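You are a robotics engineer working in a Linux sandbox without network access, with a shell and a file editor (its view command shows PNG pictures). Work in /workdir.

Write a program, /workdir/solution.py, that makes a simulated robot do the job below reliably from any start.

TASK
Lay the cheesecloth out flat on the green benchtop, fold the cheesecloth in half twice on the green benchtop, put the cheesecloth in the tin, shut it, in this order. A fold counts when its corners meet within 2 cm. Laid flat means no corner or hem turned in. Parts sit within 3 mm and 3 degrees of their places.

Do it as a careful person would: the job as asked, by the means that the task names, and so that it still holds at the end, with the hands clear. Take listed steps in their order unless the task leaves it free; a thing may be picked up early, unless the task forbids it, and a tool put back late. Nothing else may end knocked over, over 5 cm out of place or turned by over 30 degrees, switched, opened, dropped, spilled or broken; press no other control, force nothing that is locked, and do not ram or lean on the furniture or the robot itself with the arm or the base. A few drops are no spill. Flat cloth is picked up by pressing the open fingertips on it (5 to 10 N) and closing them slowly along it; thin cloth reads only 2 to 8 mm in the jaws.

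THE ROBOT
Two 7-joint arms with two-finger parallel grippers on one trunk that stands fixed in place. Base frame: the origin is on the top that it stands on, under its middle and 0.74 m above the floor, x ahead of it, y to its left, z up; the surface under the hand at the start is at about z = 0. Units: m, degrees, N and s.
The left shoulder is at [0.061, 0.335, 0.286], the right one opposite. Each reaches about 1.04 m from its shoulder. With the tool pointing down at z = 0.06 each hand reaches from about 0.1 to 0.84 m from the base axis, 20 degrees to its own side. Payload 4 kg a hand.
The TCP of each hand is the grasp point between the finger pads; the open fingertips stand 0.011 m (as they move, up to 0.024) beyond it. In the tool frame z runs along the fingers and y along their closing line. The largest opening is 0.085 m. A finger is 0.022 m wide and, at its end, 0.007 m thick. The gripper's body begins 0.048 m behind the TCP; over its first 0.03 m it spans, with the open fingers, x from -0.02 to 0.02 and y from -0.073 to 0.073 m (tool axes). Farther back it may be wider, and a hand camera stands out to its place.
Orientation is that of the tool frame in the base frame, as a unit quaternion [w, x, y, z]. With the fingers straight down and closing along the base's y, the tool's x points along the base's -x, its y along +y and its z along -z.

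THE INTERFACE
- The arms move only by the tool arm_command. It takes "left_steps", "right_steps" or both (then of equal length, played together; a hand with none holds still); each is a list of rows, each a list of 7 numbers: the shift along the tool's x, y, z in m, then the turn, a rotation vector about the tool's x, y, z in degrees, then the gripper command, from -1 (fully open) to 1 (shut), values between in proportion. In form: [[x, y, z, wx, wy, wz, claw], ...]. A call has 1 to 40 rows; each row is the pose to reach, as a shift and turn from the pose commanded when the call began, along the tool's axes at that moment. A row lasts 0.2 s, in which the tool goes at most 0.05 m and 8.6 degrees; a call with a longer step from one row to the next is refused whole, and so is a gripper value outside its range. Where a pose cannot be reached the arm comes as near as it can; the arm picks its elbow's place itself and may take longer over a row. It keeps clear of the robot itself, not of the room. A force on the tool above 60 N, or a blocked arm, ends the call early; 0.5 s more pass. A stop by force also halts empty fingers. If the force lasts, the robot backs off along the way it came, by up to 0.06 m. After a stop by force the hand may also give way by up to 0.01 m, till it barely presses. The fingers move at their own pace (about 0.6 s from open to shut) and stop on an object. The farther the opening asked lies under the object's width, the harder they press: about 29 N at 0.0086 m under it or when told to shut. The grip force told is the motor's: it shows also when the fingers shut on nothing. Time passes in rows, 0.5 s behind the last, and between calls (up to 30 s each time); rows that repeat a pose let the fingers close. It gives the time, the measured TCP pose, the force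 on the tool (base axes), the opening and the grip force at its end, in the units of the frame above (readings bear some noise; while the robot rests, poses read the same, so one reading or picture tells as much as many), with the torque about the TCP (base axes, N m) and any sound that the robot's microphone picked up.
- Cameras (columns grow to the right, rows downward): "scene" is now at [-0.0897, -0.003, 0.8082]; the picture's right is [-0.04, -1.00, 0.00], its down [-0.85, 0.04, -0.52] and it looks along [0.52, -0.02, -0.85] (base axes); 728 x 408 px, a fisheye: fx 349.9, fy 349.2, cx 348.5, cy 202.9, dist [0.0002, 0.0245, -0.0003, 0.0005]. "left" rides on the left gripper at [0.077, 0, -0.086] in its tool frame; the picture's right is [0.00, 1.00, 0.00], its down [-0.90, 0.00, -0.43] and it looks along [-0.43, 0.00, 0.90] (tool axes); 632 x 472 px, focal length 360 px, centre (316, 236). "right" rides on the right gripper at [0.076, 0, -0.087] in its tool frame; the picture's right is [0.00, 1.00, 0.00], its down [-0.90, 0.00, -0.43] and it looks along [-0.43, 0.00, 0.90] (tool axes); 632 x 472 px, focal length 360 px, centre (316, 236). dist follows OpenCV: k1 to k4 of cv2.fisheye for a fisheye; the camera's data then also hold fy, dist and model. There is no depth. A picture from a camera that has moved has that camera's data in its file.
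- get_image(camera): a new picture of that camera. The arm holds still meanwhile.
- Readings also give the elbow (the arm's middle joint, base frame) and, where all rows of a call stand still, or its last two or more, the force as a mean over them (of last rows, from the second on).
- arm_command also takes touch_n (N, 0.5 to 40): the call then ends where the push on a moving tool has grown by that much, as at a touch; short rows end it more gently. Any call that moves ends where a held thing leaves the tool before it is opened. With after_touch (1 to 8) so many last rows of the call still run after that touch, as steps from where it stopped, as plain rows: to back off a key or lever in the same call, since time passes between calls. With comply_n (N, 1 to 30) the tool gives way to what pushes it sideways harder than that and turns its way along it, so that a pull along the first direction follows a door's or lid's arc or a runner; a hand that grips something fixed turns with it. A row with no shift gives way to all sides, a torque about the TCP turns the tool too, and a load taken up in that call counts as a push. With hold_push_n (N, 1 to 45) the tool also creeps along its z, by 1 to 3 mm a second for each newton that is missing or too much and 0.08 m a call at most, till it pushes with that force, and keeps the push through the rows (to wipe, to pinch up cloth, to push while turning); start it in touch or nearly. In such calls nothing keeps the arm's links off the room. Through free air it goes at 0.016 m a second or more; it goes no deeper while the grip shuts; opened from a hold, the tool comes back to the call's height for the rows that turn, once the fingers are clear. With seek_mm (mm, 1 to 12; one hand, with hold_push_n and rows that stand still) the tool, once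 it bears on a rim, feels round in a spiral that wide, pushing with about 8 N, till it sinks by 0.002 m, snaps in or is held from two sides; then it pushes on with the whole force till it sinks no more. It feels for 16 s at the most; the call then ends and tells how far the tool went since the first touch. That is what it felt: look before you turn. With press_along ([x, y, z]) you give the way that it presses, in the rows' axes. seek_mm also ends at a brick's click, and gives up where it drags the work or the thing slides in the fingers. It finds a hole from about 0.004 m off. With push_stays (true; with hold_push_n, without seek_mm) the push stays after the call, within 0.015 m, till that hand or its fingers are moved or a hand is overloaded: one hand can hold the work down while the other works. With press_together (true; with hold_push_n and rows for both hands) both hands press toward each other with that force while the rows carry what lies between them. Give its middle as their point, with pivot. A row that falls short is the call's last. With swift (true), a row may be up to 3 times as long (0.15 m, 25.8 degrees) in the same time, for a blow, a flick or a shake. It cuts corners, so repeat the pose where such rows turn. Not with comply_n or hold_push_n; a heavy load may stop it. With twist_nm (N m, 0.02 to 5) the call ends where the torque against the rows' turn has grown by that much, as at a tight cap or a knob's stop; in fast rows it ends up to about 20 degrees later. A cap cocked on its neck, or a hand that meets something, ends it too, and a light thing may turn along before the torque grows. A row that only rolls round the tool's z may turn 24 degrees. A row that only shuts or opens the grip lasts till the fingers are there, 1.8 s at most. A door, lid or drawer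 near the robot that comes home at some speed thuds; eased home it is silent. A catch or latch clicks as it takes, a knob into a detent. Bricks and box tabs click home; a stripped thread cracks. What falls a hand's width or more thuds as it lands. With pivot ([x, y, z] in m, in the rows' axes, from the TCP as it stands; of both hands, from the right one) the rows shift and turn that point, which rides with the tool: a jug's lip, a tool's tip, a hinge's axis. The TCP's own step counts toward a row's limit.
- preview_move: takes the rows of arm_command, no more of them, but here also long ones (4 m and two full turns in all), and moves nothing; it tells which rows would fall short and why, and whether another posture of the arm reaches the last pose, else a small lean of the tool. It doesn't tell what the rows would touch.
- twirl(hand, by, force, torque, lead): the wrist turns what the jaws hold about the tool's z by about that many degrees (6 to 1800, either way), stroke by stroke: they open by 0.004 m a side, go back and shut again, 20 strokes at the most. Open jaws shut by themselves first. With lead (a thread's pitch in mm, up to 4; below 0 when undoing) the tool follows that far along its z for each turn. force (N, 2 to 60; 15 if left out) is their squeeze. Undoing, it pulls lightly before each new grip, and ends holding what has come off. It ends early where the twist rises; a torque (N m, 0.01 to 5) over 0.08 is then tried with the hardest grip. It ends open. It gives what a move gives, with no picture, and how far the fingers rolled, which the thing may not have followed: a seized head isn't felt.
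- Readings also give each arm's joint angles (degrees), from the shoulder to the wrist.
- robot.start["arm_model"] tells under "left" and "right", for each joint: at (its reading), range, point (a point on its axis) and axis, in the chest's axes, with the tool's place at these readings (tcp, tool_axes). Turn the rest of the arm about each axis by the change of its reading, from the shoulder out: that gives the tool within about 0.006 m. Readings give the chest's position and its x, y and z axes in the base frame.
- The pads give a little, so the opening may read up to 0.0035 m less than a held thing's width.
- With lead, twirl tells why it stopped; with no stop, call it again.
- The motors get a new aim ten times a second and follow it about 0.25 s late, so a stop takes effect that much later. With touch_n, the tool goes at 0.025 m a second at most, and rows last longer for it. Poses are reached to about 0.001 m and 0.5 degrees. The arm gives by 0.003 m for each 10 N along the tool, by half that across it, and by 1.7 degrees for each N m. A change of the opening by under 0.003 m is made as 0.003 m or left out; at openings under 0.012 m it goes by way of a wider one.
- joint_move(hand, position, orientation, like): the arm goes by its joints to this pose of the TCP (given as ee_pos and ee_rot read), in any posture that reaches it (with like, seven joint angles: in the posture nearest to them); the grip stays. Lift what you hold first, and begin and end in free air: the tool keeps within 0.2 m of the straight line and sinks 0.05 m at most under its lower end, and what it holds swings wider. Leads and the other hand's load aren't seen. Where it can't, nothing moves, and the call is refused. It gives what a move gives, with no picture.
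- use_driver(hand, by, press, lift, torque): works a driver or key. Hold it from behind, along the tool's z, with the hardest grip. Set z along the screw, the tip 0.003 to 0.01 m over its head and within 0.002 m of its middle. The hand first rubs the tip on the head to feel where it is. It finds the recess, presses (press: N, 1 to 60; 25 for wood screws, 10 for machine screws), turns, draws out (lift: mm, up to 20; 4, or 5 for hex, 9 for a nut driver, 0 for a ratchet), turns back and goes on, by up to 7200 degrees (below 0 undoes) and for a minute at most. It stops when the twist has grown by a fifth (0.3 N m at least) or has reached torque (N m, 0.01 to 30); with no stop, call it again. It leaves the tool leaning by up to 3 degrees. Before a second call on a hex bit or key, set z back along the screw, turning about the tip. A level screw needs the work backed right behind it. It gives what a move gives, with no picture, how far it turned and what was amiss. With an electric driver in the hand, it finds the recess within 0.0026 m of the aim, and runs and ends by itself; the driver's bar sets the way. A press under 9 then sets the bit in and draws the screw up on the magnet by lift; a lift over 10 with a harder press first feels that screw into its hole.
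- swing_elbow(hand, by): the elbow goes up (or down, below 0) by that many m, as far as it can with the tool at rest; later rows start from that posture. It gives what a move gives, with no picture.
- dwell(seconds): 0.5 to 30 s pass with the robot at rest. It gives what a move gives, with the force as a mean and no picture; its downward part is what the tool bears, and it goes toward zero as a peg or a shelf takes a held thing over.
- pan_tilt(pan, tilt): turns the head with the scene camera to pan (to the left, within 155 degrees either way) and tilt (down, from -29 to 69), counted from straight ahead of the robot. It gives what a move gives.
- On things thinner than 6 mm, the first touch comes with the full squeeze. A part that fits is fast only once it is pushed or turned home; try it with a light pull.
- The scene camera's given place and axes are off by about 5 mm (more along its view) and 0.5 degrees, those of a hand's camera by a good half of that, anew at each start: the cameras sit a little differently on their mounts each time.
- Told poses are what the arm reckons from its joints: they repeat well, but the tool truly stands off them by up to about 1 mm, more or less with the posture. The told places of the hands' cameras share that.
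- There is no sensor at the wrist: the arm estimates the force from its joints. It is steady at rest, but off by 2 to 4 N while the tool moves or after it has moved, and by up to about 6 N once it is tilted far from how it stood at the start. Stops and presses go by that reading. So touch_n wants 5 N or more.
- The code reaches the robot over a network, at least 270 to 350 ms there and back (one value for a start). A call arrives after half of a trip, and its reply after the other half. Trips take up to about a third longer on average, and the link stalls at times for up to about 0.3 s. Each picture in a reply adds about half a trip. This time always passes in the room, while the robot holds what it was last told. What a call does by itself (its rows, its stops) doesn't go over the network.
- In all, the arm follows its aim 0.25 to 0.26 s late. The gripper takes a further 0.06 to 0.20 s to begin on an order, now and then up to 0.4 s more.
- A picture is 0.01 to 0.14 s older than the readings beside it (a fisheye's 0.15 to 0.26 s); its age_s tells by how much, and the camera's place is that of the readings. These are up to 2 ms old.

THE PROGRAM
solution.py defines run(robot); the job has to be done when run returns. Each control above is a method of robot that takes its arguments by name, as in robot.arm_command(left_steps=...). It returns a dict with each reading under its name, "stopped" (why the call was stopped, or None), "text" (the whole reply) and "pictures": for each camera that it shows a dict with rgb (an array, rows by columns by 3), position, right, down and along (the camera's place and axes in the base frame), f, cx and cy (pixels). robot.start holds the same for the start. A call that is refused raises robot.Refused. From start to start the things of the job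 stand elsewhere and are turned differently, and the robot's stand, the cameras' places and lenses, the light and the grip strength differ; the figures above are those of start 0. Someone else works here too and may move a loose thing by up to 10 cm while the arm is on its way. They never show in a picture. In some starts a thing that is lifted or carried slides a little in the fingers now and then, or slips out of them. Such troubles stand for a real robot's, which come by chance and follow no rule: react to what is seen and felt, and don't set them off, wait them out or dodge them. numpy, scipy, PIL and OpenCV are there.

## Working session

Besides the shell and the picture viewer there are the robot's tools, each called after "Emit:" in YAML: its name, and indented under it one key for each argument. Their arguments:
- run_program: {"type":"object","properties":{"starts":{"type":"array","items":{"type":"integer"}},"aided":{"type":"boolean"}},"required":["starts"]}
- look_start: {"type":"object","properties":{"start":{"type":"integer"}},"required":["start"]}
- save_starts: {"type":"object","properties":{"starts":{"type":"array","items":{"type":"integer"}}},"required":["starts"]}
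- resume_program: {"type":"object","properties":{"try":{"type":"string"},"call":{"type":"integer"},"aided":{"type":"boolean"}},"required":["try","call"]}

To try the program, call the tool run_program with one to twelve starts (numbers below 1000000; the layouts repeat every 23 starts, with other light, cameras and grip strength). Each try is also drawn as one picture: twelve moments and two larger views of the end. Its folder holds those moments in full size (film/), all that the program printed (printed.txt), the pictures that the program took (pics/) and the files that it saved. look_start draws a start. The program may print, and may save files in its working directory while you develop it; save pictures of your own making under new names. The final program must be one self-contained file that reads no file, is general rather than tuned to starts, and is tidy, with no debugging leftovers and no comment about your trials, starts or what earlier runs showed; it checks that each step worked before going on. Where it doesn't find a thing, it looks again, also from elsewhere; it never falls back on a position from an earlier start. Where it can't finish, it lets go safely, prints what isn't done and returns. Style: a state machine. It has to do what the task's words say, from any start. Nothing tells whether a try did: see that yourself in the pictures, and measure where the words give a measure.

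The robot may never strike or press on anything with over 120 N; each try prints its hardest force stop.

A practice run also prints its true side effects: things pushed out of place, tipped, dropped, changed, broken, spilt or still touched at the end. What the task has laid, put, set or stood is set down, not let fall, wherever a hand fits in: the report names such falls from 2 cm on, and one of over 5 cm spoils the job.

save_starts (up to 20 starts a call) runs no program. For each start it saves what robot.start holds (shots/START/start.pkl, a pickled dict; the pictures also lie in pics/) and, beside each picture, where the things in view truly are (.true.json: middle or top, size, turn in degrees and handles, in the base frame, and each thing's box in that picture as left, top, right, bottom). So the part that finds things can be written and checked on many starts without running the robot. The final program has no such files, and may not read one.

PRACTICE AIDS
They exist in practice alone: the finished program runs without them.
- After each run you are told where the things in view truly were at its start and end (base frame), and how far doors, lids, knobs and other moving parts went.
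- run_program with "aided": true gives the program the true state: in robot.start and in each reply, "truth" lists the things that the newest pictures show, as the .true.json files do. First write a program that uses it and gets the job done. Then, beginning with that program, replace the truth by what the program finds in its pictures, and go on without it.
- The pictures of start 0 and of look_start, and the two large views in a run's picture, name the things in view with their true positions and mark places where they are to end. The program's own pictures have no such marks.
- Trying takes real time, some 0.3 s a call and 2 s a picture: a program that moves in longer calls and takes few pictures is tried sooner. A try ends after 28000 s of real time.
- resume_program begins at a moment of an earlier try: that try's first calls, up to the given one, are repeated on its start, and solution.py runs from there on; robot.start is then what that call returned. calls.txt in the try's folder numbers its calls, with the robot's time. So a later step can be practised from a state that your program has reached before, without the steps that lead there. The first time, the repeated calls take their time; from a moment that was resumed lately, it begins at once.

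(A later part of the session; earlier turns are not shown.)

```bash
cd /workdir; cat src/2_see.py
```

```text
# ---------------------------------------------------------------- pictures

def disc(radius):
    size = 2 * int(round(radius)) + 1
    return cv2.getStructuringElement(cv2.MORPH_ELLIPSE, (size, size))


def morph(mask, operation, radius):
    return cv2.morphologyEx(mask.astype(np.uint8), operation, disc(radius)).astype(bool)


def largest_contour(mask):
    contours = cv2.findContours(mask.astype(np.uint8), cv2.RETR_EXTERNAL, cv2.CHAIN_APPROX_NONE)[0]
    return max(contours, key=cv2.contourArea)[:, 0] if contours else None


class Colours:
    """What each pixel shows, from its log(G/R), log(G/B) and log(R) relative to the benchtop's."""

    def __init__(self, values, valid):
        self.values, self.valid = values, valid
        self.not_red, self.not_blue, self.light = np.moveaxis(values, -1, 0)
        bright = self.light > 0.62
        self.green = valid & ~bright & (self.not_red > -0.15) & (self.not_blue > -0.14)
        self.blue = valid & ~self.green & (self.not_blue - 0.6 * self.not_red < -0.11) & (self.not_red > -0.34)
        self.warm = valid & ~self.blue & (bright | (self.not_red < -0.17))
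        self.pale = self.warm & (self.light > 0.25)


class Grid:
    """A square raster on a level plane."""

    def __init__(self, centre, reach, step):
        self.step, self.origin = step, np.asarray(centre) - reach
        ticks = np.arange(0, 2 * reach, step)
        self.points = np.stack(np.meshgrid(ticks, ticks), axis=-1) + self.origin

    def world(self, cells):
        return self.origin + np.asarray(cells, float) * self.step

    def cells(self, points):
        return np.round((np.asarray(points) - self.origin) / self.step).astype(np.int32)

    def fill(self, polygon):
        mask = np.zeros(self.points.shape[:2], np.uint8)
        return cv2.fillPoly(mask, [self.cells(polygon)], 1).astype(bool)


class View:
    """One picture, with its camera's pose and the parts of the robot that may hide things."""

    def __init__(self, picture, bench_colour, robot_balls, on_hand):
        self.lens, self.robot_balls = picture, robot_balls
        self.told_position = np.array(picture["position"], float)
        self.told_axes = np.array([picture[name] for name in ("right", "down", "along")], float).T
        self.correct(np.zeros(6))
        red, green, blue = np.moveaxis(np.log(cv2.GaussianBlur(np.float32(picture["rgb"]), (0, 0), 0.7) + 3), -1, 0)
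        values = np.stack([green - red, green - blue, red], axis=-1)
        valid = np.ones(red.shape, bool)
        if on_hand:
            valid[int(FINGER_ROW * len(valid)):] = False
        self.bench_colour = self.find_bench_colour(values[valid][::5], bench_colour)
        self.colours = Colours(np.float32(values - self.bench_colour), valid)

    @staticmethod
    def find_bench_colour(samples, known):
        if known is None:
            lit = samples[samples[:, 2] > math.log(35)]
            greenness = lit[:, 0] + lit[:, 1]
            known = np.median(lit[greenness >= np.percentile(greenness, 90)], axis=0)
        alike = np.abs(samples[:, :2] - known[:2]).max(axis=1) < 0.07
        return np.median(samples[alike], axis=0) if alike.mean() > 0.05 else known

    def correct(self, error):
        """Allow for the way that the camera sits on its mount: a shift and a turn in its own axes."""
        self.position = self.told_position + self.told_axes @ error[:3]
        self.axes = self.told_axes @ Rotation.from_rotvec(error[3:]).as_matrix()

    def pixels(self, points, z):
        lens = self.lens
        x, y, depth = np.moveaxis((np.insert(points, 2, z, axis=-1) - self.position) @ self.axes, -1, 0)
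        if lens.get("model") == "fisheye":
            radius = np.hypot(x, y) + 1e-9
            angle = np.arctan2(radius, depth)
            scale = angle * (1 + sum(k * angle ** (2 * n + 2) for n, k in enumerate(lens["dist"]))) / radius
        else:
            scale = 1 / np.maximum(depth, 1e-3)
        return np.stack([lens["cx"] + lens["f"] * x * scale, lens["cy"] + lens.get("fy", lens["f"]) * y * scale], -1)

    def on_plane(self, pixels, z, slope=(0.0, 0.0), through=(0.0, 0.0)):
        """Where the rays of a hand camera's pixels meet a plane."""
        lens = self.lens
        rays = np.insert((pixels - [lens["cx"], lens["cy"]]) / lens["f"], 2, 1.0, axis=-1) @ self.axes.T
        normal = np.array([-slope[0], -slope[1], 1.0])
        reach = (np.array([*through, z]) - self.position) @ normal / (rays @ normal)
        return self.position[:2] + rays[..., :2] * reach[..., None]

    def shadow(self, point, z):
        """Where the line of sight through a point meets the level z, and how much it magnifies."""
        scale = (self.position[2] - z) / (self.position[2] - point[2])
        return self.position[:2] + (point[:2] - self.position[:2]) * scale, scale

    def cover(self, box, margin):
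        """The part of the benchtop that a box hides."""
        base = box.outline(margin)
        top = [self.shadow(np.array([*corner, box.z]), 0.0)[0] for corner in base]
        return cv2.convexHull(np.vstack([base, top]).astype(np.float32))[:, 0]

    def sample(self, points, z):
        where = self.pixels(points, z).astype(np.float32)
        valid = cv2.remap(self.colours.valid.astype(np.float32), where, None, cv2.INTER_LINEAR) > 0.99
        return Colours(cv2.remap(self.colours.values, where, None, cv2.INTER_LINEAR), valid)

    def from_above(self, grid, z):
        """The picture as seen from straight above, without what the robot hides."""
        seen = self.sample(grid.points, z)
        hidden = np.zeros(seen.valid.shape, np.uint8)
        for ball in self.robot_balls[self.robot_balls[:, 2] < self.position[2] - 0.12]:
            centre, scale = self.shadow(ball, z)
            radius = (1.15 * ball[3] + 0.005) * scale / grid.step
            cv2.circle(hidden, tuple(map(int, grid.cells(centre))), int(radius), 1, -1)
        return Colours(seen.values, seen.valid & (hidden == 0))


def mount_error(views, boxes):
    """How a hand camera sits on its mount, found by matching the benchtop between its pictures."""
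    grid = Grid(np.mean([view.position[:2] for view in views], axis=0), 0.42, 0.0015)
    patch, play = 24, 9
    marks, usable = [], []
    for view in views:
        seen = view.from_above(grid, 0.0)
        bench = morph(morph(seen.green, cv2.MORPH_CLOSE, 7), cv2.MORPH_ERODE, 4) & seen.valid
        for box in boxes:
            bench &= ~grid.fill(view.cover(box, 0.02))
        usable.append(cv2.erode(bench.astype(np.uint8), np.ones((2 * patch + 1,) * 2, np.uint8), borderValue=0))
        stains = cv2.GaussianBlur(np.ascontiguousarray(seen.not_red), (0, 0), 1.0)
        marks.append(stains - cv2.GaussianBlur(stains, (0, 0), 8))
    matches = []
    for i, j in itertools.combinations(range(len(views)), 2):
        pairs, edge = [], patch + play
        for row, column in itertools.product(range(edge, len(grid.points) - edge, 16), repeat=2):
            if usable[i][row, column] and usable[j][row, column]:
                fit = cv2.matchTemplate(marks[j][row - edge:row + edge + 1, column - edge:column + edge + 1],
                                        marks[i][row - patch:row + patch + 1, column - patch:column + patch + 1],
                                        cv2.TM_CCOEFF_NORMED)
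                _, best, _, (x, y) = cv2.minMaxLoc(fit)
                if best > 0.7 and 0 < x < 2 * play and 0 < y < 2 * play:
                    fine = [(a - b) / (2 * (a + b - 2 * best) - 1e-9)
                            for a, b in ((fit[y, x - 1], fit[y, x + 1]), (fit[y - 1, x], fit[y + 1, x]))]
                    pairs.append([[column, row], [column + x - play + fine[0], row + y - play + fine[1]]])
        if pairs:
            places = grid.world(pairs)
            matches.append((i, j, views[i].pixels(places[:, 0], 0.0), views[j].pixels(places[:, 1], 0.0)))
    usual = np.array([0.003] * 3 + [0.005] * 3)

    def misfit(scaled):
        for view in views:
            view.correct(scaled * usual)
        apart = [(views[i].on_plane(a, 0.0) - views[j].on_plane(b, 0.0)).ravel() / 0.001 for i, j, a, b in matches]
        return np.concatenate(apart + [scaled])

    return least_squares(misfit, np.zeros(6), loss="soft_l1").x * usual


# ---------------------------------------------------------------- finding the bench, the tin and the lid

def find_bench(view):
    grid = Grid((0.3, 0.0), 1.1, 0.004)
    green = morph(view.from_above(grid, 0.0).green, cv2.MORPH_OPEN, 4)
    _, labels, stats, _ = cv2.connectedComponentsWithStats(green.astype(np.uint8))
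    large = np.flatnonzero(stats[:, cv2.CC_STAT_AREA] * grid.step ** 2 > 0.01)
    cells = np.argwhere(np.isin(labels, large) & green)[:, ::-1]
    return bounding_rectangle(grid.world(cells)) if len(cells) * grid.step ** 2 > 0.2 else None


def refine_bench(bench, views):
    """Move each side of the benchtop's outline onto the edge that the hand camera sees."""
    lines, across = [], np.arange(-0.04, 0.04, 0.001)
    for a, b in sides(bench):
        out, shares, offsets = -leftward(unit(b - a)), [], []
        along = np.linspace(0.03, 0.97, 120)
        for view in views:
            seen = view.sample((a + np.outer(along, b - a))[:, None] + across[:, None] * out, 0.0)
            floor = ~seen.green & ~seen.blue & ~seen.pale
            clean = seen.valid.all(axis=1) & seen.green[:, :8].all(axis=1) & (floor[:, -8:].mean(axis=1) > 0.7)
            shares += list(along[clean])
            offsets += list(across[0] + 0.001 * seen.green[clean].sum(axis=1))
        start = slope = 0.0
        if len(offsets) >= 15:
            start, slope = least_squares(lambda p: np.append(p[0] + p[1] * np.array(shares) - offsets, p[1] * 0.1),
                                         [np.median(offsets), 0.0], loss="cauchy", f_scale=0.002).x
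        lines.append((a + start * out, b + (start + slope) * out))
    return np.array([crossing(lines[k - 1], lines[k]) for k in range(4)])


def crossing(first, second):
    (a, b), (c, d) = first, second
    return a + (b - a) * np.linalg.solve(np.column_stack([b - a, c - d]), c - a)[0]


def search_box(view, is_lid, near, reach, z):
    """The best place for the lid or the tin within reach of a point, or None where nothing fits."""
    size = LID if is_lid else TIN
    grid = Grid(near, reach + 0.22, 0.004)
    seen = view.from_above(grid, z)
    own = seen.blue if is_lid else seen.pale
    inside = np.float32(own) - seen.green - (seen.pale if is_lid else seen.blue)
    outside = np.float32(seen.green) - own
    seen_at_all = np.float32(seen.valid)
    stamp, best = Grid((0.0, 0.0), 0.202, 0.004), (0.0, None)
    allowed = np.linalg.norm(grid.points - near, axis=-1) < reach
    for yaw in np.arange(0, 90, 5.0):
        body = np.float32(stamp.fill(square(np.zeros(2), yaw, size)))
        ring = stamp.fill(square(np.zeros(2), yaw, size + 0.04)) - body
        body, ring = body / body.sum(), ring / ring.sum()
        score = cv2.filter2D(inside, -1, body) + 0.6 * cv2.filter2D(outside, -1, ring)
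        score /= 0.3 + 0.7 * cv2.filter2D(seen_at_all, -1, body)
        _, top, _, cell = cv2.minMaxLoc(score * allowed)
        if top > best[0]:
            best = top, Box(grid.world(cell), yaw, size, z)
    return best[1] if best[0] > 0.75 else None


def fit_box(view, guess, is_lid):
    """Fit the rim of the tin, or the lid's plate with its height and slope, to a close picture."""
    colours = view.colours
    own = morph(colours.blue if is_lid else colours.valid & ~colours.green & ~colours.blue, cv2.MORPH_OPEN, 2)
    other = morph(colours.valid & ~own if is_lid else colours.green, cv2.MORPH_OPEN, 2)
    border = (own & morph(other, cv2.MORPH_DILATE, 1)) | (other & morph(own, cv2.MORPH_DILATE, 1))
    pixels = np.argwhere(border)[:, ::-1].astype(float)

    def box_of(p):
        return replace(guess, centre=p[:2], yaw=math.degrees(p[2]), z=p[3], slope=p[4:6])

    def local(p, chosen):
        box = box_of(p)
        places = view.on_plane(chosen, box.z, box.slope, box.centre) - box.centre
        ahead = direction(box.yaw)
        return np.column_stack([places @ way * math.hypot(1, way @ box.slope) for way in (ahead, leftward(ahead))])

    def misfit(p, chosen):
        freedom = np.array([0.02, 0.02, 0.02]) if is_lid else np.array([20.0, 20.0, 20.0])
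        return np.append(np.abs(local(p, chosen)).max(axis=1) - guess.size / 2, (p[3:] - [guess.z, 0, 0]) * freedom)

    p = np.array([*guess.centre, math.radians(guess.yaw), guess.z, 0.0, 0.0])
    for band in (0.03, 0.012, 0.004, 0.003):
        place = np.abs(local(p, pixels))
        chosen = pixels[(np.abs(place.max(axis=1) - guess.size / 2) < band) & (place.min(axis=1) < 0.105)]
        if len(chosen) < 150:
            return None
        p = least_squares(misfit, p, args=(chosen,), loss="soft_l1", f_scale=band / 5, x_scale="jac").x
    place = local(p, chosen)
    on_each_axis = [np.sum(np.abs(place[:, k]) > np.abs(place[:, 1 - k])) for k in (0, 1)]
    return box_of(p) if min(on_each_axis) > 60 else None


# ---------------------------------------------------------------- finding the cloth

@dataclass
class Tip:
    """A point of the cloth's outline that may be a corner."""
    xy: np.ndarray
    inward: float
    opening: float
    arc: float
    merit: float


class Cloth:
    """The cloth's silhouette in one picture."""

    def __init__(self, grid, seen, contour):
        self.grid, self.seen = grid, seen
        points = anticlockwise(grid.world(contour))
        self.mask = grid.fill(points)
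        self.area = cv2.contourArea(points.astype(np.float32))
        self.centre = grid.points[self.mask].mean(axis=0)
        self.whole = not (morph(self.mask, cv2.MORPH_DILATE, 3) & ~seen.valid).any()
        run = np.append(0, np.cumsum([length(b - a) for a, b in sides(points)]))
        even = np.arange(0, run[-1], 0.002)
        points = np.column_stack([np.interp(even, run[:-1], points[:, k], period=run[-1]) for k in (0, 1)])
        self.outline = (np.roll(points, 1, axis=0) + points + np.roll(points, -1, axis=0)) / 3
        self.girth = 0.002 * len(self.outline)

    def angles(self, span):
        """At each point of the outline, the heading of the stretch ahead and the inner angle."""
        ahead, behind = (np.roll(self.outline, shift, axis=0) - self.outline for shift in (-span, span))
        forward = np.degrees(np.arctan2(ahead[:, 1], ahead[:, 0]))
        return forward, (np.degrees(np.arctan2(behind[:, 1], behind[:, 0])) - forward) % 360

    def tips(self):
        """The points where the outline juts out; sharp right angles have the most merit."""
        (_, fine), (forward, middle), (_, coarse) = (self.angles(span) for span in (4, 12, 24))
        blend, found = (fine + middle) / 2, []
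        for k in np.flatnonzero(middle < 150):
            if blend[k] <= blend.take(range(k - 8, k + 9), mode="wrap").min():
                merit = 1 - ramp(fine[k], 110, 175) - abs(middle[k] - 92) / 120 - abs(coarse[k] - 90) / 150
                found.append(Tip(self.outline[k], forward[k] + middle[k] / 2, middle[k], 0.002 * k, merit))
        return sorted(found, key=lambda tip: -tip.merit)

    def tip_toward(self, way):
        return self.outline[(self.outline @ way).argmax()]

    def corners(self):
        """The corners of the four-sided figure that fits the outline, from the hems next to them."""
        corners = bounding_rectangle(self.outline)
        for band, stretch in ((0.04, 1.0), (0.015, 1.0), (0.007, 0.13)):
            hems = []
            for a, b in sides(corners):
                ahead = unit(b - a)
                along, across = (self.outline - a) @ ahead, (self.outline - a) @ leftward(ahead)
                near = (np.abs(across) < band) & (along > 0.025) & (along < length(b - a) - 0.025)
                hems.append([self.line(near & (np.abs(along - end) < stretch), (a, b)) for end in (0, length(b - a))])
            corners = np.array([crossing(hems[k - 1][1], hems[k][0]) for k in range(4)])
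        return corners

    def line(self, chosen, otherwise):
        if chosen.sum() < 15:
            return otherwise
        fit = cv2.fitLine(np.float32(self.outline[chosen] * 1000), cv2.DIST_L1, 0, 0.01, 0.01)[:, 0]
        return fit[2:] / 1000, fit[2:] / 1000 + fit[:2]

    def blunting(self, corners):
        """How far each of these corners lies from the outline."""
        return np.array([np.linalg.norm(self.outline - corner, axis=1).min() for corner in corners])

    def waviness(self, corners):
        """How far the outline strays from the four-sided figure."""
        return float(np.abs(depth_inside(corners, self.outline)).max())

    def shaped(self, long_side, short_side):
        """The corners if the silhouette is a rectangle, but for turned corners, with sides in these ranges."""
        if not self.whole or self.area < 0.9 * long_side[0] * short_side[0]:
            return None
        try:
            corners = self.corners()
        except np.linalg.LinAlgError:
            return None
        lengths = np.array([length(b - a) for a, b in sides(corners)])
        lengths = lengths if lengths[::2].sum() > lengths[1::2].sum() else np.roll(lengths, 1)
        sized = all(low < side < high for side, (low, high) in zip(lengths, (long_side, short_side) * 2))
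        skew = abs(length(corners[0] - corners[2]) - length(corners[1] - corners[3]))
        return corners if sized and skew < 0.03 and self.blunting(corners).max() < 0.045 else None

    def flaws(self, corners):
        """Where the outline falls short of the rectangle: points on the rectangle, with the outward heading."""
        found = [(corner, heading(unit(corner - corners[k - 1]) + unit(corner - corners[(k + 1) % 4])))
                 for k, corner in enumerate(corners) if self.blunting(corners)[k] > 0.0095]
        for a, b in sides(corners):
            hem = np.linspace(a + 0.04 * unit(b - a), b - 0.04 * unit(b - a), 30)
            missing = self.blunting(hem)
            if missing.max() > 0.011:
                found.append((hem[missing.argmax()], heading(b - a) - 90))
        return found

    def creases(self, margin):
        """Where the cloth shades itself, more than the margin inside its outline."""
        light = cv2.GaussianBlur(np.ascontiguousarray(self.seen.light), (0, 0), 1.2)
        shade = cv2.morphologyEx(light, cv2.MORPH_BLACKHAT, disc(10))
        return self.grid.points[(shade > 0.13) & morph(self.mask, cv2.MORPH_ERODE, margin / self.grid.step)]

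    def edges(self):
        """Where a close picture shows the edge of a layer: lines that stand out from the grain."""
        seen, cell = self.seen, 0.001 / self.grid.step
        light = cv2.GaussianBlur(seen.light + 0.5 * seen.not_red - 0.3 * seen.not_blue, (0, 0), 0.5 * cell)
        valid = morph(seen.valid, cv2.MORPH_ERODE, 2 * cell)
        slope = np.hypot(*np.gradient(light)) * valid
        slope /= np.median(slope[self.mask & valid])
        count, labels = cv2.connectedComponents(np.uint8(slope > 2.8))
        strong = np.bincount(labels[slope > 4.5], minlength=count) > 2 * cell ** 2
        return strong[labels] | (valid & ~self.mask)

    def top_corner(self, outward):
        """The silhouette's tip in that direction, and the top layer's: from there a wedge runs inward over no edge."""
        stamp = Grid((0.0, 0.0), 0.1, self.grid.step)
        wedge = stamp.fill([left * leftward(outward) - back * outward
                            for back, left in ((0.002, 0.0), (0.04, 0.02), (0.095, 0.02), (0.095, -0.02), (0.04, -0.02))])
        crossed = cv2.filter2D(np.float32(self.edges()), -1, np.float32(wedge), borderType=cv2.BORDER_CONSTANT)
        clear = self.grid.points[self.mask & (crossed * self.grid.step ** 2 < 3e-6)]
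        tip = self.tip_toward(outward)
        if len(clear) == 0:
            return tip, self.centre
        return tip, clear[(np.linalg.norm(clear - tip, axis=1) - 2 * clear @ outward).argmin()]


def find_cloth(view, grid, bench, boxes, z=0.002):
    """The largest pale thing on the benchtop that is none of the boxes."""
    seen = view.from_above(grid, z)
    cell = 0.001 / grid.step
    free = morph(grid.fill(bench), cv2.MORPH_DILATE, 4 * cell) | (seen.light > 0.4)
    free &= depth_inside(bench, grid.points) > -0.12
    for box in boxes:
        free &= ~grid.fill(view.cover(box, 0.005))
    core = morph(seen.pale & free, cv2.MORPH_OPEN, 2)
    near_core = morph(core, cv2.MORPH_CLOSE, 10 * cell) | morph(core, cv2.MORPH_DILATE, 2 * cell)
    contour = largest_contour(near_core & seen.warm & free & (grid.fill(bench) | seen.pale))
    if contour is None or cv2.contourArea(contour) * grid.step ** 2 < 0.003:
        return None
    return Cloth(grid, seen, contour)


def find_cloth_in_tin(view, tin):
    """The cloth on the tin's floor, which it is redder or yellower than."""
    grid = Grid(tin.centre, 0.19, 0.001)
    seen = view.from_above(grid, TIN_FLOOR + 0.005)
    floor = grid.fill(tin.outline(-0.008)) & seen.valid
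    warmth = cv2.GaussianBlur(seen.not_blue - 1.2 * seen.not_red, (0, 0), 2)
    levels = np.uint8(np.clip(warmth[floor] * 400, 0, 255))
    low, high = np.percentile(levels, (10, 75))
    contour = largest_contour(morph(floor & (warmth * 400 > (low + high) / 2), cv2.MORPH_OPEN, 6))
    if high - low < 14 or contour is None or cv2.contourArea(contour) * grid.step ** 2 < 0.003:
        return None
    return Cloth(grid, seen, contour)


class Eyes:
    """Takes the pictures and keeps track of the benchtop, the tin and the lid."""

    def __init__(self, robot, arms):
        self.robot, self.arms = robot, arms
        self.bench_colour, self.mount = {}, {}
        self.bench = self.tin = self.lid = self.hand = None

    def view(self, camera):
        picture = self.robot.get_image(camera=camera)["pictures"][camera]
        balls = np.vstack([POST_BALLS[POST_BALLS[:, 2] < 0.33], *map(self.arms.balls, HANDS)])
        view = View(picture, self.bench_colour.get(camera), balls, camera in HANDS)
        view.correct(self.mount.get(camera, np.zeros(6)))
        self.bench_colour.setdefault(camera, view.bench_colour)
        return view

    def overviews(self):
        """Scene pictures with the arms out of the way, from one direction of the head after another."""
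        self.arms.travel({hand: rest_pose(hand, 65) for hand in HANDS})
        for pan, tilt in ((0, 62), (30, 55), (-30, 55), (0, 45)):
            self.arms.take(self.robot.pan_tilt(pan=pan, tilt=tilt))
            yield self.view("scene")

    def look_down(self, target, height, yaw=0.0, period=30.0, hand=None):
        """A picture from straight above the target, by the calibrated hand if that reaches."""
        options = {each: viewpoint(each, target, height, yaw, period) for each in ([hand] if hand else HANDS)}
        hand = min(options, key=lambda each: options[each][0] - 0.7 * (each == self.hand))
        self.arms.travel({each: options[each][1] if each == hand else rest_pose(each) for each in HANDS})
        return self.view(hand)

    def survey(self):
        """Find the benchtop, the tin and the lid in the scene camera's pictures."""
        tin = lid = None
        for view in self.overviews():
            self.bench = find_bench(view) if self.bench is None else self.bench
            if self.bench is not None:
                tin = tin or search_box(view, False, self.bench.mean(axis=0), 0.65, TIN_RIM / 2)
                lid = lid or search_box(view, True, self.bench.mean(axis=0), 0.65, LID_PLATE)
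            if lid and self.tin and clearance(lid.outline(), self.tin.outline()) < 0:
                tin = self.tin
            if tin and lid:
                self.tin, self.lid = replace(tin, z=TIN_RIM), lid
                return
        raise Setback("the benchtop, the tin or the lid is not to be seen")

    def calibrate(self):
        """Learn how the camera of the hand nearest to the tin sits, and where the benchtop ends."""
        hand = self.hand = min(HANDS, key=lambda each: abs(length(self.tin.centre - SHOULDER[each][:2]) - 0.4))
        middle = np.array([0.38, 0.08 * SIDE[hand]])
        easy = easiest_yaw(hand, middle)
        views = [self.look_down(middle + shift, height, easy + turn, 360.0, hand) for shift, height, turn in (
            ((0.04, 0.0), 0.55, 85 * SIDE[hand]), ((-0.04, 0.0), 0.38, 0.0), ((0.0, 0.08 * SIDE[hand]), 0.5, -85 * SIDE[hand]))]
        self.mount[hand] = mount_error(views, [self.tin, self.lid])
        for view in views:
            view.correct(self.mount[hand])
        self.bench = refine_bench(self.bench, views)

    def measure(self, box, is_lid, hand):
        """The tin or the lid as a close picture shows it, and that picture."""
        for _ in range(3):
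            view = self.look_down(box.centre, box.z + 0.42, box.yaw, 90.0, hand)
            found = search_box(view, is_lid, box.centre, 0.14, box.z)
            if found is None:
                break
            aimed, box = length(found.centre - box.centre) < 0.04, found
            fitted = fit_box(view, found, is_lid)
            if fitted and aimed:
                lies_flat = is_lid and abs(fitted.z - LID_PLATE) < 0.005 and fitted.tilt() < 1.5
                return replace(fitted, z=LID_PLATE, slope=(0.0, 0.0)) if lies_flat else fitted, view
        raise Lost("the lid is not where it was" if is_lid else "the tin is not where it was")

    def boxes_moved(self, view):
        """Whether bare benchtop shows where the tin or the lid should be."""
        for box in (self.tin, self.lid):
            grid = Grid(box.centre, 0.18, 0.004)
            if view.from_above(grid, box.z).green[grid.fill(box.outline(-0.02))].mean() > 0.04:
                return True
        return False

    def cloth_in(self, view, centre, reach, step):
        return find_cloth(view, Grid(centre, reach, step), self.bench, [self.tin, self.lid])

    def corner_gap(self, corner, outward):
        """How far the top layer's corner lies from this corner of the folded cloth, in a close picture."""
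        view = self.look_down(corner - 0.008 * outward, 0.21, heading(outward) + 90, 180.0)
        cloth = find_cloth(view, Grid(corner - 0.05 * outward, 0.13, 0.0005), self.bench, [self.tin, self.lid], 0.007)
        if cloth is None:
            raise Setback("the corner of the cloth is not where it was")
        return length(np.subtract(*cloth.top_corner(outward)))

    def search_cloth(self):
        """Where the scene camera sees the cloth on the benchtop, or None."""
        for view in self.overviews():
            cloth = self.cloth_in(view, self.bench.mean(axis=0), 0.75, 0.002)
            if cloth and cloth.area > 0.008:
                return cloth
        return None
```

```bash
cd /workdir; cat src/3_plan.py
```

```text
# ---------------------------------------------------------------- planning

BITE, SIDE_MARGIN = 0.031, 0.015
HEM_DROP, DIAGONAL_DROP = CLOTH - BITE, 0.26
NARROWEST_HOLD, WIDEST_HOLD = 0.22, 0.43
LID_ROOM = 0.035
# The feet of the trunk and of the arms, and the space behind them
POSTS = [square(np.zeros(2), 0.0, 0.1), *(square(SHOULDER[hand][:2], 0.0, 0.1) for hand in HANDS),
         square(np.array([-0.38, 0.0]), 0.0, 0.76)]


@dataclass
class Grip:
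    """How the fingers gather cloth.

    At a hem the inner finger lands on the cloth by the bite, and the outer one beside it by the margin.
    The tilt lowers the outer finger, which ploughs all layers against the inner one, and the hand
    rocks further that way as the fingers near each other. Without a margin both land on the cloth.
    """
    bite: float
    margin: float
    tilt: float
    rock: float
    push: float


TOP_LAYER = Grip(0.037, 0.0, 0.0, 0.0, 5)
HEM = Grip(BITE, 0.006, 3.0, 0.0, 14)
DOUBLE_HEM = Grip(0.035, 0.009, 2.4, 5.6, 22)
CORNERS = Grip(0.064, 0.006, 3.0, 0.0, 12)
STROKE = Grip(0.062, 0.006, -1.5, 0.0, 8)


@dataclass
class Pinch:
    """An open hand on the cloth, and the anchor, where its fingers meet when they are shut."""
    pose: Pose
    anchor: np.ndarray
    inward: float
    cost: float
    grip: Grip

    def closing(self, start, share):
        """The pose at that share of the closing, from the pose in which the hand has come to bear."""
        gap, rock = self.pose.gap * (1 - share), self.grip.rock * min(1.0, share / 0.7) ** 1.5
        rise = 0.8 * (retreat(self.pose.gap) - retreat(gap)) if self.grip.rock else 0.0
        return start.shifted((self.anchor - self.pose.xy) * share, gap=gap, z=start.z + rise,
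                             lean=start.lean - rock * direction(self.inward))

    def untilted(self):
        return np.add(self.pose.lean, self.grip.tilt * direction(self.inward))


def pinches_at(hand, anchor, inward, grip, ease=True):
    """The ways in which a hand can pinch at the anchor, closing along the inward heading."""
    way, gap = direction(inward), grip.bite + grip.margin
    centre = anchor - way * gap / 2 if grip.margin else anchor
    poses = [Pose(centre, 0.0, yaw, gap, -grip.tilt * way) for yaw in yaw_choices(hand, centre, inward + 90, 180)]
    options = [eased(hand, pose) if ease else (0.0, pose) for pose in poses]
    return [Pinch(pose, anchor, inward, cost, grip) for cost, pose in options]


def strokes_at(hand, edge, outward, reach):
    """The ways to iron up to an edge: a pinch in reverse, whose inner finger pins the cloth."""
    return pinches_at(hand, edge - reach * direction(outward), outward + 180, replace(STROKE, bite=reach))


def footprint(pose, beyond, half_width):
    """The rectangle round the fingertips that reaches so far beyond the gap."""
    across = direction(pose.yaw)
    return np.array([pose.xy + a * half_width * across + b * (pose.gap / 2 + beyond) * leftward(across)
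                     for a, b in ((1, 1), (-1, 1), (-1, -1), (1, -1))])


def clear_of_boxes(pose, eyes):
    """Whether fingers on the benchtop, and their links above, keep clear of the tin and the lid."""
    return (clearance(footprint(pose, 0.028, 0.02 + length(pose.lean) * 0.0008), eyes.tin.outline()) > 0
            and clearance(footprint(pose, 0.015, 0.016), eyes.lid.outline()) > 0)


def fingers_fit(pinch, eyes):
    return depth_inside(eyes.bench, footprint(pinch.pose, 0.002, 0.003)).min() > 0 and clear_of_boxes(pinch.pose, eyes)


def leaned_apart(pinches):
    """The pinches with the wrists leaned away from each other as far as they need, and the cost of it all."""
    options = []
    for angle in (0, 8, 16, 24):
        poses = {}
        for hand, pinch in pinches.items():
            way = direction(pinch.pose.yaw)
            away = pinch.anchor - np.mean([other.anchor for other in pinches.values()], axis=0)
            poses[hand] = pinch.pose.but(lean=np.add(pinch.pose.lean, way * angle * np.sign(way @ away)))
        tight = crowding(*(arm_balls(*entry) for entry in poses.items()))
        costs = [tight] + [strain(hand, pose) + length(pose.lean) * 0.015 for hand, pose in poses.items()]
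        options.append((costs, {hand: replace(pinches[hand], pose=pose) for hand, pose in poses.items()}))
        if tight == 0:
            break
    return min(options, key=lambda option: total(option[0]))


def touchdown(drop, run):
    return ((run, drop + 0.05), (run - 0.005, drop + 0.016), (max(run - 0.125, drop - 0.04), drop - 0.034),
            (0.5 * drop, 0.44 * drop), (0.19 * drop, 0.125 * drop), (0.06 * drop, 0.012), (0.0, 0.006))


@dataclass
class Workplace:
    """Where the flat cloth is to lie, the way it is laid, and the run-up that the arms allow."""
    centre: np.ndarray
    yaw: float
    run_up: float

    def point(self, ahead, left):
        return self.centre + ahead * direction(self.yaw) + left * direction(self.yaw + 90)

    def outline(self):
        return square(self.centre, self.yaw, CLOTH)

    def stages(self, drop=HEM_DROP):
        """Laying cloth that hangs by that drop: how far the hands are from their goal, and how high.

        The free hem touches down on a shallow slope, so that it trails and is not tucked under.
        """
        return touchdown(drop, min(self.run_up, drop + 0.15))

    def holding(self, hand, span, yaw, stage):
        """The cost and the pose of a hand at a stage of the laying, that span from the other hand."""
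        back, z = stage
        return eased(hand, Pose(self.point(CLOTH / 2 - BITE - back, SIDE[hand] * span / 2), z, yaw, 0.0), z < 0.1)

    def reach_costs(self):
        """What it costs the arms to hang the cloth up here and to pinch its near and its far corners."""
        costs = []
        for back, z in (self.stages()[0], (CLOTH - 2 * BITE, 0.0), (0.0, 0.0)):
            spots = {hand: self.point(CLOTH / 2 - BITE - back, SIDE[hand] * (CLOTH / 2 - SIDE_MARGIN)) for hand in HANDS}
            options = {hand: easiest(hand, Pose(spots[hand], z, self.yaw + 90, 0.0), 180, z < 0.1) for hand in HANDS}
            costs += [cost for cost, _ in options.values()] + [crowding(*(arm_balls(hand, options[hand][1]) for hand in HANDS))]
        return costs


def workplaces(eyes):
    """Places for the flat cloth, by the room round them and the ease of reach. The lid may have to make way."""
    roomy = []
    for x, y, yaw in itertools.product(np.arange(0.28, 0.56, 0.015), np.arange(-0.18, 0.19, 0.02), range(-45, 46, 15)):
        place = Workplace(np.array([x, y]), float(yaw), 0.0)
        outline = place.outline()
        edge = ramp(depth_inside(eyes.bench, outline).min(), 0.045, 0.012)
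        near_tin = ramp(clearance(outline, eyes.tin.outline()), 0.08, 0.025) if edge < 1 else 1
        if near_tin < 1:
            near_lid = ramp(clearance(outline, eyes.lid.outline()), 0.06, LID_ROOM)
            near_posts = max(ramp(length(place.point(-0.16, SIDE[hand] * 0.16) - SHOULDER[hand][:2]), 0.27, 0.1)
                             for hand in HANDS)
            room = edge ** 2 + near_tin ** 2 + 0.3 * min(near_lid, 1) + 0.02 * near_lid + abs(yaw) / 70 + 8 * y ** 2
            roomy.append((room + near_posts ** 2, room, place))
    rated = []
    for _, room, place in sorted(roomy, key=lambda entry: entry[0])[:60]:
        for run_up in (0.43, 0.40, 0.37, 0.34):
            option = replace(place, run_up=run_up)
            costs = np.array(option.reach_costs())
            rated.append((room + (costs ** 2).sum() + 10 * ramp(costs.max(), 0.9, 1.9) + 5 * (0.43 - run_up), option))
            if costs[:3].max() < 0.3:
                break
    return [place for _, place in sorted(rated, key=lambda entry: entry[0])]


def tip_pinches(hand, tip, sense, top_only):
    """The ways to pinch a tip. A square one is pinched across the hem that follows (sense 1) or precedes it."""
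    turn = sense * max(0.0, 45 - max(0.0, abs(tip.opening - 90) - 10))
    depth = 0.05 if top_only else 0.035 + 0.015 * ramp(tip.opening, 70, 40)
    anchor = tip.xy + depth * direction(tip.inward + 0.42 * turn)
    return pinches_at(hand, anchor, tip.inward + turn, TOP_LAYER if top_only else HEM)


def hem_doubt(cloth, tips, start, end):
    """How unlikely it is that two tips, the end anticlockwise from the start, are the ends of one hem."""
    arc = (end.arc - start.arc) % cloth.girth
    passed = [tip.merit for tip in tips if 0 < (tip.arc - start.arc) % cloth.girth < arc]
    usual = min(CLOTH, cloth.girth / 4)
    return (2 - start.merit - end.merit + 0.6 * max(passed + [0.0]) + ramp(arc, usual + 0.04, usual + 0.22)
            + ramp(arc / usual, 0.8, 0.25) + ramp(length(end.xy - start.xy), CLOTH + 0.015, CLOTH + 0.07))


def best_hem_grip(cloth, place, eyes, bias, top_only):
    """The two-handed grip on the tips that most likely end one hem: the pinches and the yaws to lay it with.

    bias(start, end) adds to the doubt about two tips, and top_only(tip) tells how to pinch one.
    Laying the cloth turned over leaves the pinched pleats on top, where they can be ironed.
    """
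    tips = cloth.tips()[:8]
    light = [top_only(tip) for tip in tips]
    unturned = 0.15 + ramp(cloth.area / CLOTH ** 2, 0.6, 0.95)

    def reachable(hand, k, sense):
        return [pinch for pinch in tip_pinches(hand, tips[k], sense, light[k]) if fingers_fit(pinch, eyes)]

    best = math.inf, None
    for doubt, first, second in sorted((hem_doubt(cloth, tips, tips[a], tips[b]) + bias(tips[a], tips[b]), a, b)
                                       for a, b in itertools.permutations(range(len(tips)), 2)):
        if doubt > best[0]:
            break
        for turned_over in (True, False):
            left, right = ((first, 1), (second, -1)) if turned_over else ((second, -1), (first, 1))
            for pair in itertools.product(reachable("left", *left), reachable("right", *right)):
                cost, grip = hem_grip(dict(zip(HANDS, pair)), place, turned_over)
                best = min(best, (doubt + cost + (0 if turned_over else unturned), grip), key=lambda option: option[0])
    return best[1]


def hem_grip(pinches, place, turned_over):
    """The cost of lifting and laying the cloth with these pinches, and the grip."""
    apart = pinches["left"].anchor - pinches["right"].anchor
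    swing = abs(wrap(heading(apart) - place.yaw - 90))
    if swing > 115 or max(pinch.cost for pinch in pinches.values()) > 1:
        return math.inf, None
    costs, pinches = leaned_apart(pinches)
    inward, span = place.yaw + (0 if turned_over else 180), max(length(apart), NARROWEST_HOLD)
    yaws, hang = {}, {}
    for hand, pinch in pinches.items():
        wanted = pinch.pose.yaw + wrap(inward - pinch.inward)
        middle = easiest_yaw(hand, place.point(0.0, SIDE[hand] * span / 2))
        yaws[hand] = float(np.clip(wanted, middle - 135, middle + 135))
        (high, hang[hand]), (low, _) = (place.holding(hand, span, yaws[hand], place.stages()[k]) for k in (0, -1))
        costs += [high, low, abs(wanted - yaws[hand]) / 60]
    costs.append(max(crowding(*(arm_balls(hand, between(pinches[hand].pose, hang[hand], share)) for hand in HANDS))
                     for share in (0.25, 0.5, 0.75, 1)))
    return 0.4 * total(costs) + (swing / 180) ** 2, (pinches, yaws)


@dataclass
class Style:
    """How a hem is folded over.

    The hands take it at these shares of its length and carry it on an arc of that height. They come to rest
    short of the opposite hem and aside toward the loose edge, slide on while they open, and sweep on from there.
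    """
    shares: tuple
    grip: Grip
    height: float
    rest: float
    short: float
    aside: float
    slide: float
    sweep: float


FIRST = Style((0.06, 0.94), replace(HEM, bite=0.026), 0.165, 0.010, 0.016, 0.0, 0.0175, 0.0)
SECOND = Style((0.47,), DOUBLE_HEM, 0.1, 0.011, 0.034, 0.004, 0.0, 0.038)


@dataclass
class Fold:
    """A way to fold: the pinches, the poses at the top of the arc and at its end, and where the cloth will then lie."""
    cost: float
    pinches: dict
    tops: dict
    goals: dict
    across: np.ndarray
    outline: np.ndarray


def plan_fold(corners, side, eyes, style, loose=(0.0, 0.0)):
    """The cheapest way to carry that side of the cloth over to the opposite one. Shares count from the loose end."""
    lifted, targets = corners[[side, (side + 1) % 4]], corners[[(side + 3) % 4, (side + 2) % 4]]
    across = unit(targets.mean(axis=0) - lifted.mean(axis=0))
    best = Fold(math.inf, {}, {}, {}, across, np.vstack([(lifted + targets) / 2, targets[::-1]]))
    shares = np.array(style.shares) if (lifted[0] - lifted[1]) @ loose >= 0 else 1 - np.array(style.shares)
    anchors, goals = (ends[0] + np.outer(shares, ends[1] - ends[0]) + by
                      for ends, by in ((lifted, style.grip.bite * across), (targets, style.aside * np.array(loose) - style.short * across)))
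    for hands in itertools.permutations(HANDS, len(shares)):
        for choice in itertools.product(*(pinches_at(hand, anchor, heading(across), style.grip, ease=False)
                                          for hand, anchor in zip(hands, anchors))):
            pinches, cost, stations = dict(zip(hands, choice)), 0.0, []
            arrivals = {hand: Pose(goal, style.rest, pinches[hand].pose.yaw, 0.0) for hand, goal in zip(hands, goals)}
            tops = {hand: pose.but(xy=(pose.xy + pinches[hand].anchor) / 2, z=style.height) for hand, pose in arrivals.items()}
            for poses, stiffness in (({hand: pinches[hand].pose for hand in hands}, 0.035), (arrivals, 0.015), (tops, 0.015)):
                if cost < best.cost:
                    more, poses = eased_together(poses, stiffness)
                    cost += more
                    stations.append(poses)
            if cost < best.cost:
                pinches = {hand: replace(pinch, pose=stations[0][hand]) for hand, pinch in pinches.items()}
                swept = [pose.shifted((style.slide + style.sweep) * across, gap=0.035) for pose in stations[1].values()]
                if all(fingers_fit(pinch, eyes) for pinch in pinches.values()) and all(clear_of_boxes(pose, eyes) for pose in swept):
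                    best = replace(best, cost=cost, pinches=pinches, goals=stations[1], tops=stations[2])
    return best


def second_fold(corners, first, eyes, tried=()):
    """The best way to fold the strip that a fold in that direction has left, and its cost with that of stowing.

    The directions that have been tried are left out.
    """
    folds = [plan_fold(corners, side, eyes, SECOND, first) for side, (a, b) in enumerate(sides(corners))
             if length(b - a) < 0.75 * CLOTH and all(leftward(b - a) @ way < 0 for way in tried)]
    return min(((fold.cost + min(plan_stowing(fold.outline, first + fold.across, eyes)[0], 3), fold) for fold in folds),
               key=lambda option: option[0])


def first_fold(corners, laid, eyes):
    """The best way to fold the flat cloth.

    The hem that it was laid by, in that direction, is curled up and makes the neatest fold.
    """
    def cost(fold):
        return fold.cost + 1.5 * fold.across @ laid + min(second_fold(fold.outline, fold.across, eyes)[0], 3)

    return min((plan_fold(corners, side, eyes, FIRST) for side in range(4)), key=cost)


def plan_sliding(corners, cost_there, eyes):
    """A hand, its pose on the middle of the folded cloth, and a shift to where the next step is easy; or None."""
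    def free(outline):
        return (depth_inside(eyes.bench, outline).min() > 0.01
                and all(clearance(outline, other) > 0.008 for other in (eyes.tin.outline(), eyes.lid.outline(), *POSTS)))

    middle, best = corners.mean(axis=0), (math.inf, None)
    for far, angle in itertools.product((0.03, 0.06, 0.1, 0.15), range(0, 360, 45)):
        by = far * direction(angle)
        if 8 * far < best[0] and free(corners + by) and free(corners + by / 2):
            cost = cost_there(corners + by) + 8 * far
            for hand in HANDS:
                pose = Pose(middle, 0.008, easiest_yaw(hand, middle), 0.04)
                effort = total([strain(hand, pose), strain(hand, pose.shifted(by))])
                best = min(best, (cost + effort, (hand, pose, by)), key=lambda option: option[0])
    return best[1]


def plan_stowing(corners, loose, eyes):
    """The cheapest way to hang the packet up by its loose corners and draw it down along a diagonal of the tin.

    Returns the cost, the hand, the pinch, the poses on the way down, and the direction of the diagonal.
    """
    corner = max(corners, key=lambda point: point @ loose)
    inward, half = heading(corners.mean(axis=0) - corner), CLOTH / 2 / math.sqrt(2)
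    drop, end = 2 * half - CORNERS.bite, half - CORNERS.bite
    stages = ((0.01 - half, drop + 0.1), (0.01 - half, drop + 0.033), (0.05 - half, drop - 0.037), (0.0, 0.44 * drop),
              (end - 0.012, 0.03), (end, 0.014))
    options = [(math.inf, None, None, None, None)]
    for hand, k in itertools.product(HANDS, range(4)):
        way = direction(eyes.tin.yaw + 45 + 90 * k)
        turn = wrap(heading(-way) - inward)
        for pinch in pinches_at(hand, corner + CORNERS.bite * direction(inward), inward, CORNERS):
            if pinch.cost < 1 and fingers_fit(pinch, eyes) and length(eyes.tin.centre - SHOULDER[hand][:2]) < 0.75:
                path = [eased(hand, Pose(eyes.tin.centre + ahead * way, z, pinch.pose.yaw + turn, 0.0), z < 0.1)
                        for ahead, z in stages]
                cost = total([pinch.cost, max(cost for cost, _ in path)]) + abs(turn) / 1000
                options.append((cost, hand, pinch, [pose for _, pose in path], way))
    return min(options, key=lambda option: option[0])


def knob_pose(lid, yaw, lean):
    """The open hand round the knob of a lid, leaning toward its yaw."""
    knob = lid.centre - 0.02 * np.array(lid.slope)
    return Pose(knob - direction(yaw) * 0.019 * math.sin(math.radians(lean)),
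                lid.z + 0.005 + abs(lean) * 0.0002 + 0.03 * length(lid.slope), yaw, 0.075, direction(yaw) * lean)


def lid_grip(hand, lid, goal):
    """The cheapest grip that takes the lid to the goal: its cost, its first pose and its last."""
    options = []
    turn = wrap(goal.yaw - lid.yaw, 90)
    for lean in (0, 10, -10, 20, -20):
        for yaw in yaw_choices(hand, lid.centre, lid.yaw, 22.5):
            start, end = knob_pose(lid, yaw, lean), knob_pose(goal, yaw + turn, lean)
            cost = max(strain(hand, start), strain(hand, end)) + abs(lean) * 0.025 + 2 * abs(direction(yaw) @ lid.slope)
            options.append((cost + abs(yaw - easiest_yaw(hand, lid.centre)) / 2000, start, end))
        if min(option[0] for option in options) < 0.25:
            break
    return min(options, key=lambda option: option[0])


def lid_way(hand, lid, start, end):
    """The poses between two grips on the lid, each with the lid's outline: an arc that gives way to the posts."""
    way = []
    for share in np.linspace(0, 1, 11):
        pose = between(start, end, share, SHOULDER[hand][:2])
        outline = square(pose.xy, lid.yaw + pose.yaw - start.yaw, LID)
        by = next(by for by in np.arange(0, 0.5, 0.01)
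                  if share in (0, 1) or all(clearance(outline + (by, 0), post) > 0.01 for post in POSTS))
        way.append((pose.shifted((by, 0)), outline + (by, 0)))
    return way


def lid_move(eyes, keep_clear, to_hand=None):
    """A hand and a near, free spot for the lid, which to_hand must reach if it is given. None if there is none."""
    def reach(hand, lid):
        return easiest(hand, knob_pose(lid, 0.0, 0), 60)[0]

    along, across = eyes.bench[1] - eyes.bench[0], eyes.bench[3] - eyes.bench[0]
    spots = []
    for a, b in itertools.product(*(np.arange(LID / 2 - 0.015, length(way) - LID / 2 + 0.02, 0.015)
                                    for way in (along, across))):
        spot = Box(eyes.bench[0] + a * unit(along) + b * unit(across), heading(along), LID, LID_PLATE)
        cramp = max(ramp(depth_inside(eyes.bench, spot.outline()).min(), 0.02, -0.025),
                    *(ramp(clearance(spot.outline(), other), 0.05, 0.01)
                      for other in (eyes.tin.outline(), *POSTS, *keep_clear)))
        remote = ramp(length(spot.centre - SHOULDER[to_hand][:2]), 0.56, 0.8) if to_hand else 0.0
        spots += [(cramp ** 2 + remote + length(spot.centre - eyes.lid.centre), spot)] if cramp < 1 else []
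    taking, options = {hand: reach(hand, eyes.lid) for hand in HANDS}, []
    for (cost, spot), hand in itertools.product(sorted(spots, key=lambda entry: entry[0]), HANDS):
        if taking[hand] < 1 and all(cost < option[0] for option in options):
            effort = total([taking[hand], reach(hand, spot), reach(to_hand or hand, spot)])
            options += [(cost + 2 * effort, hand, spot)] if effort < math.inf else []
    return min(options, key=lambda option: option[0])[1:] if options else None
```

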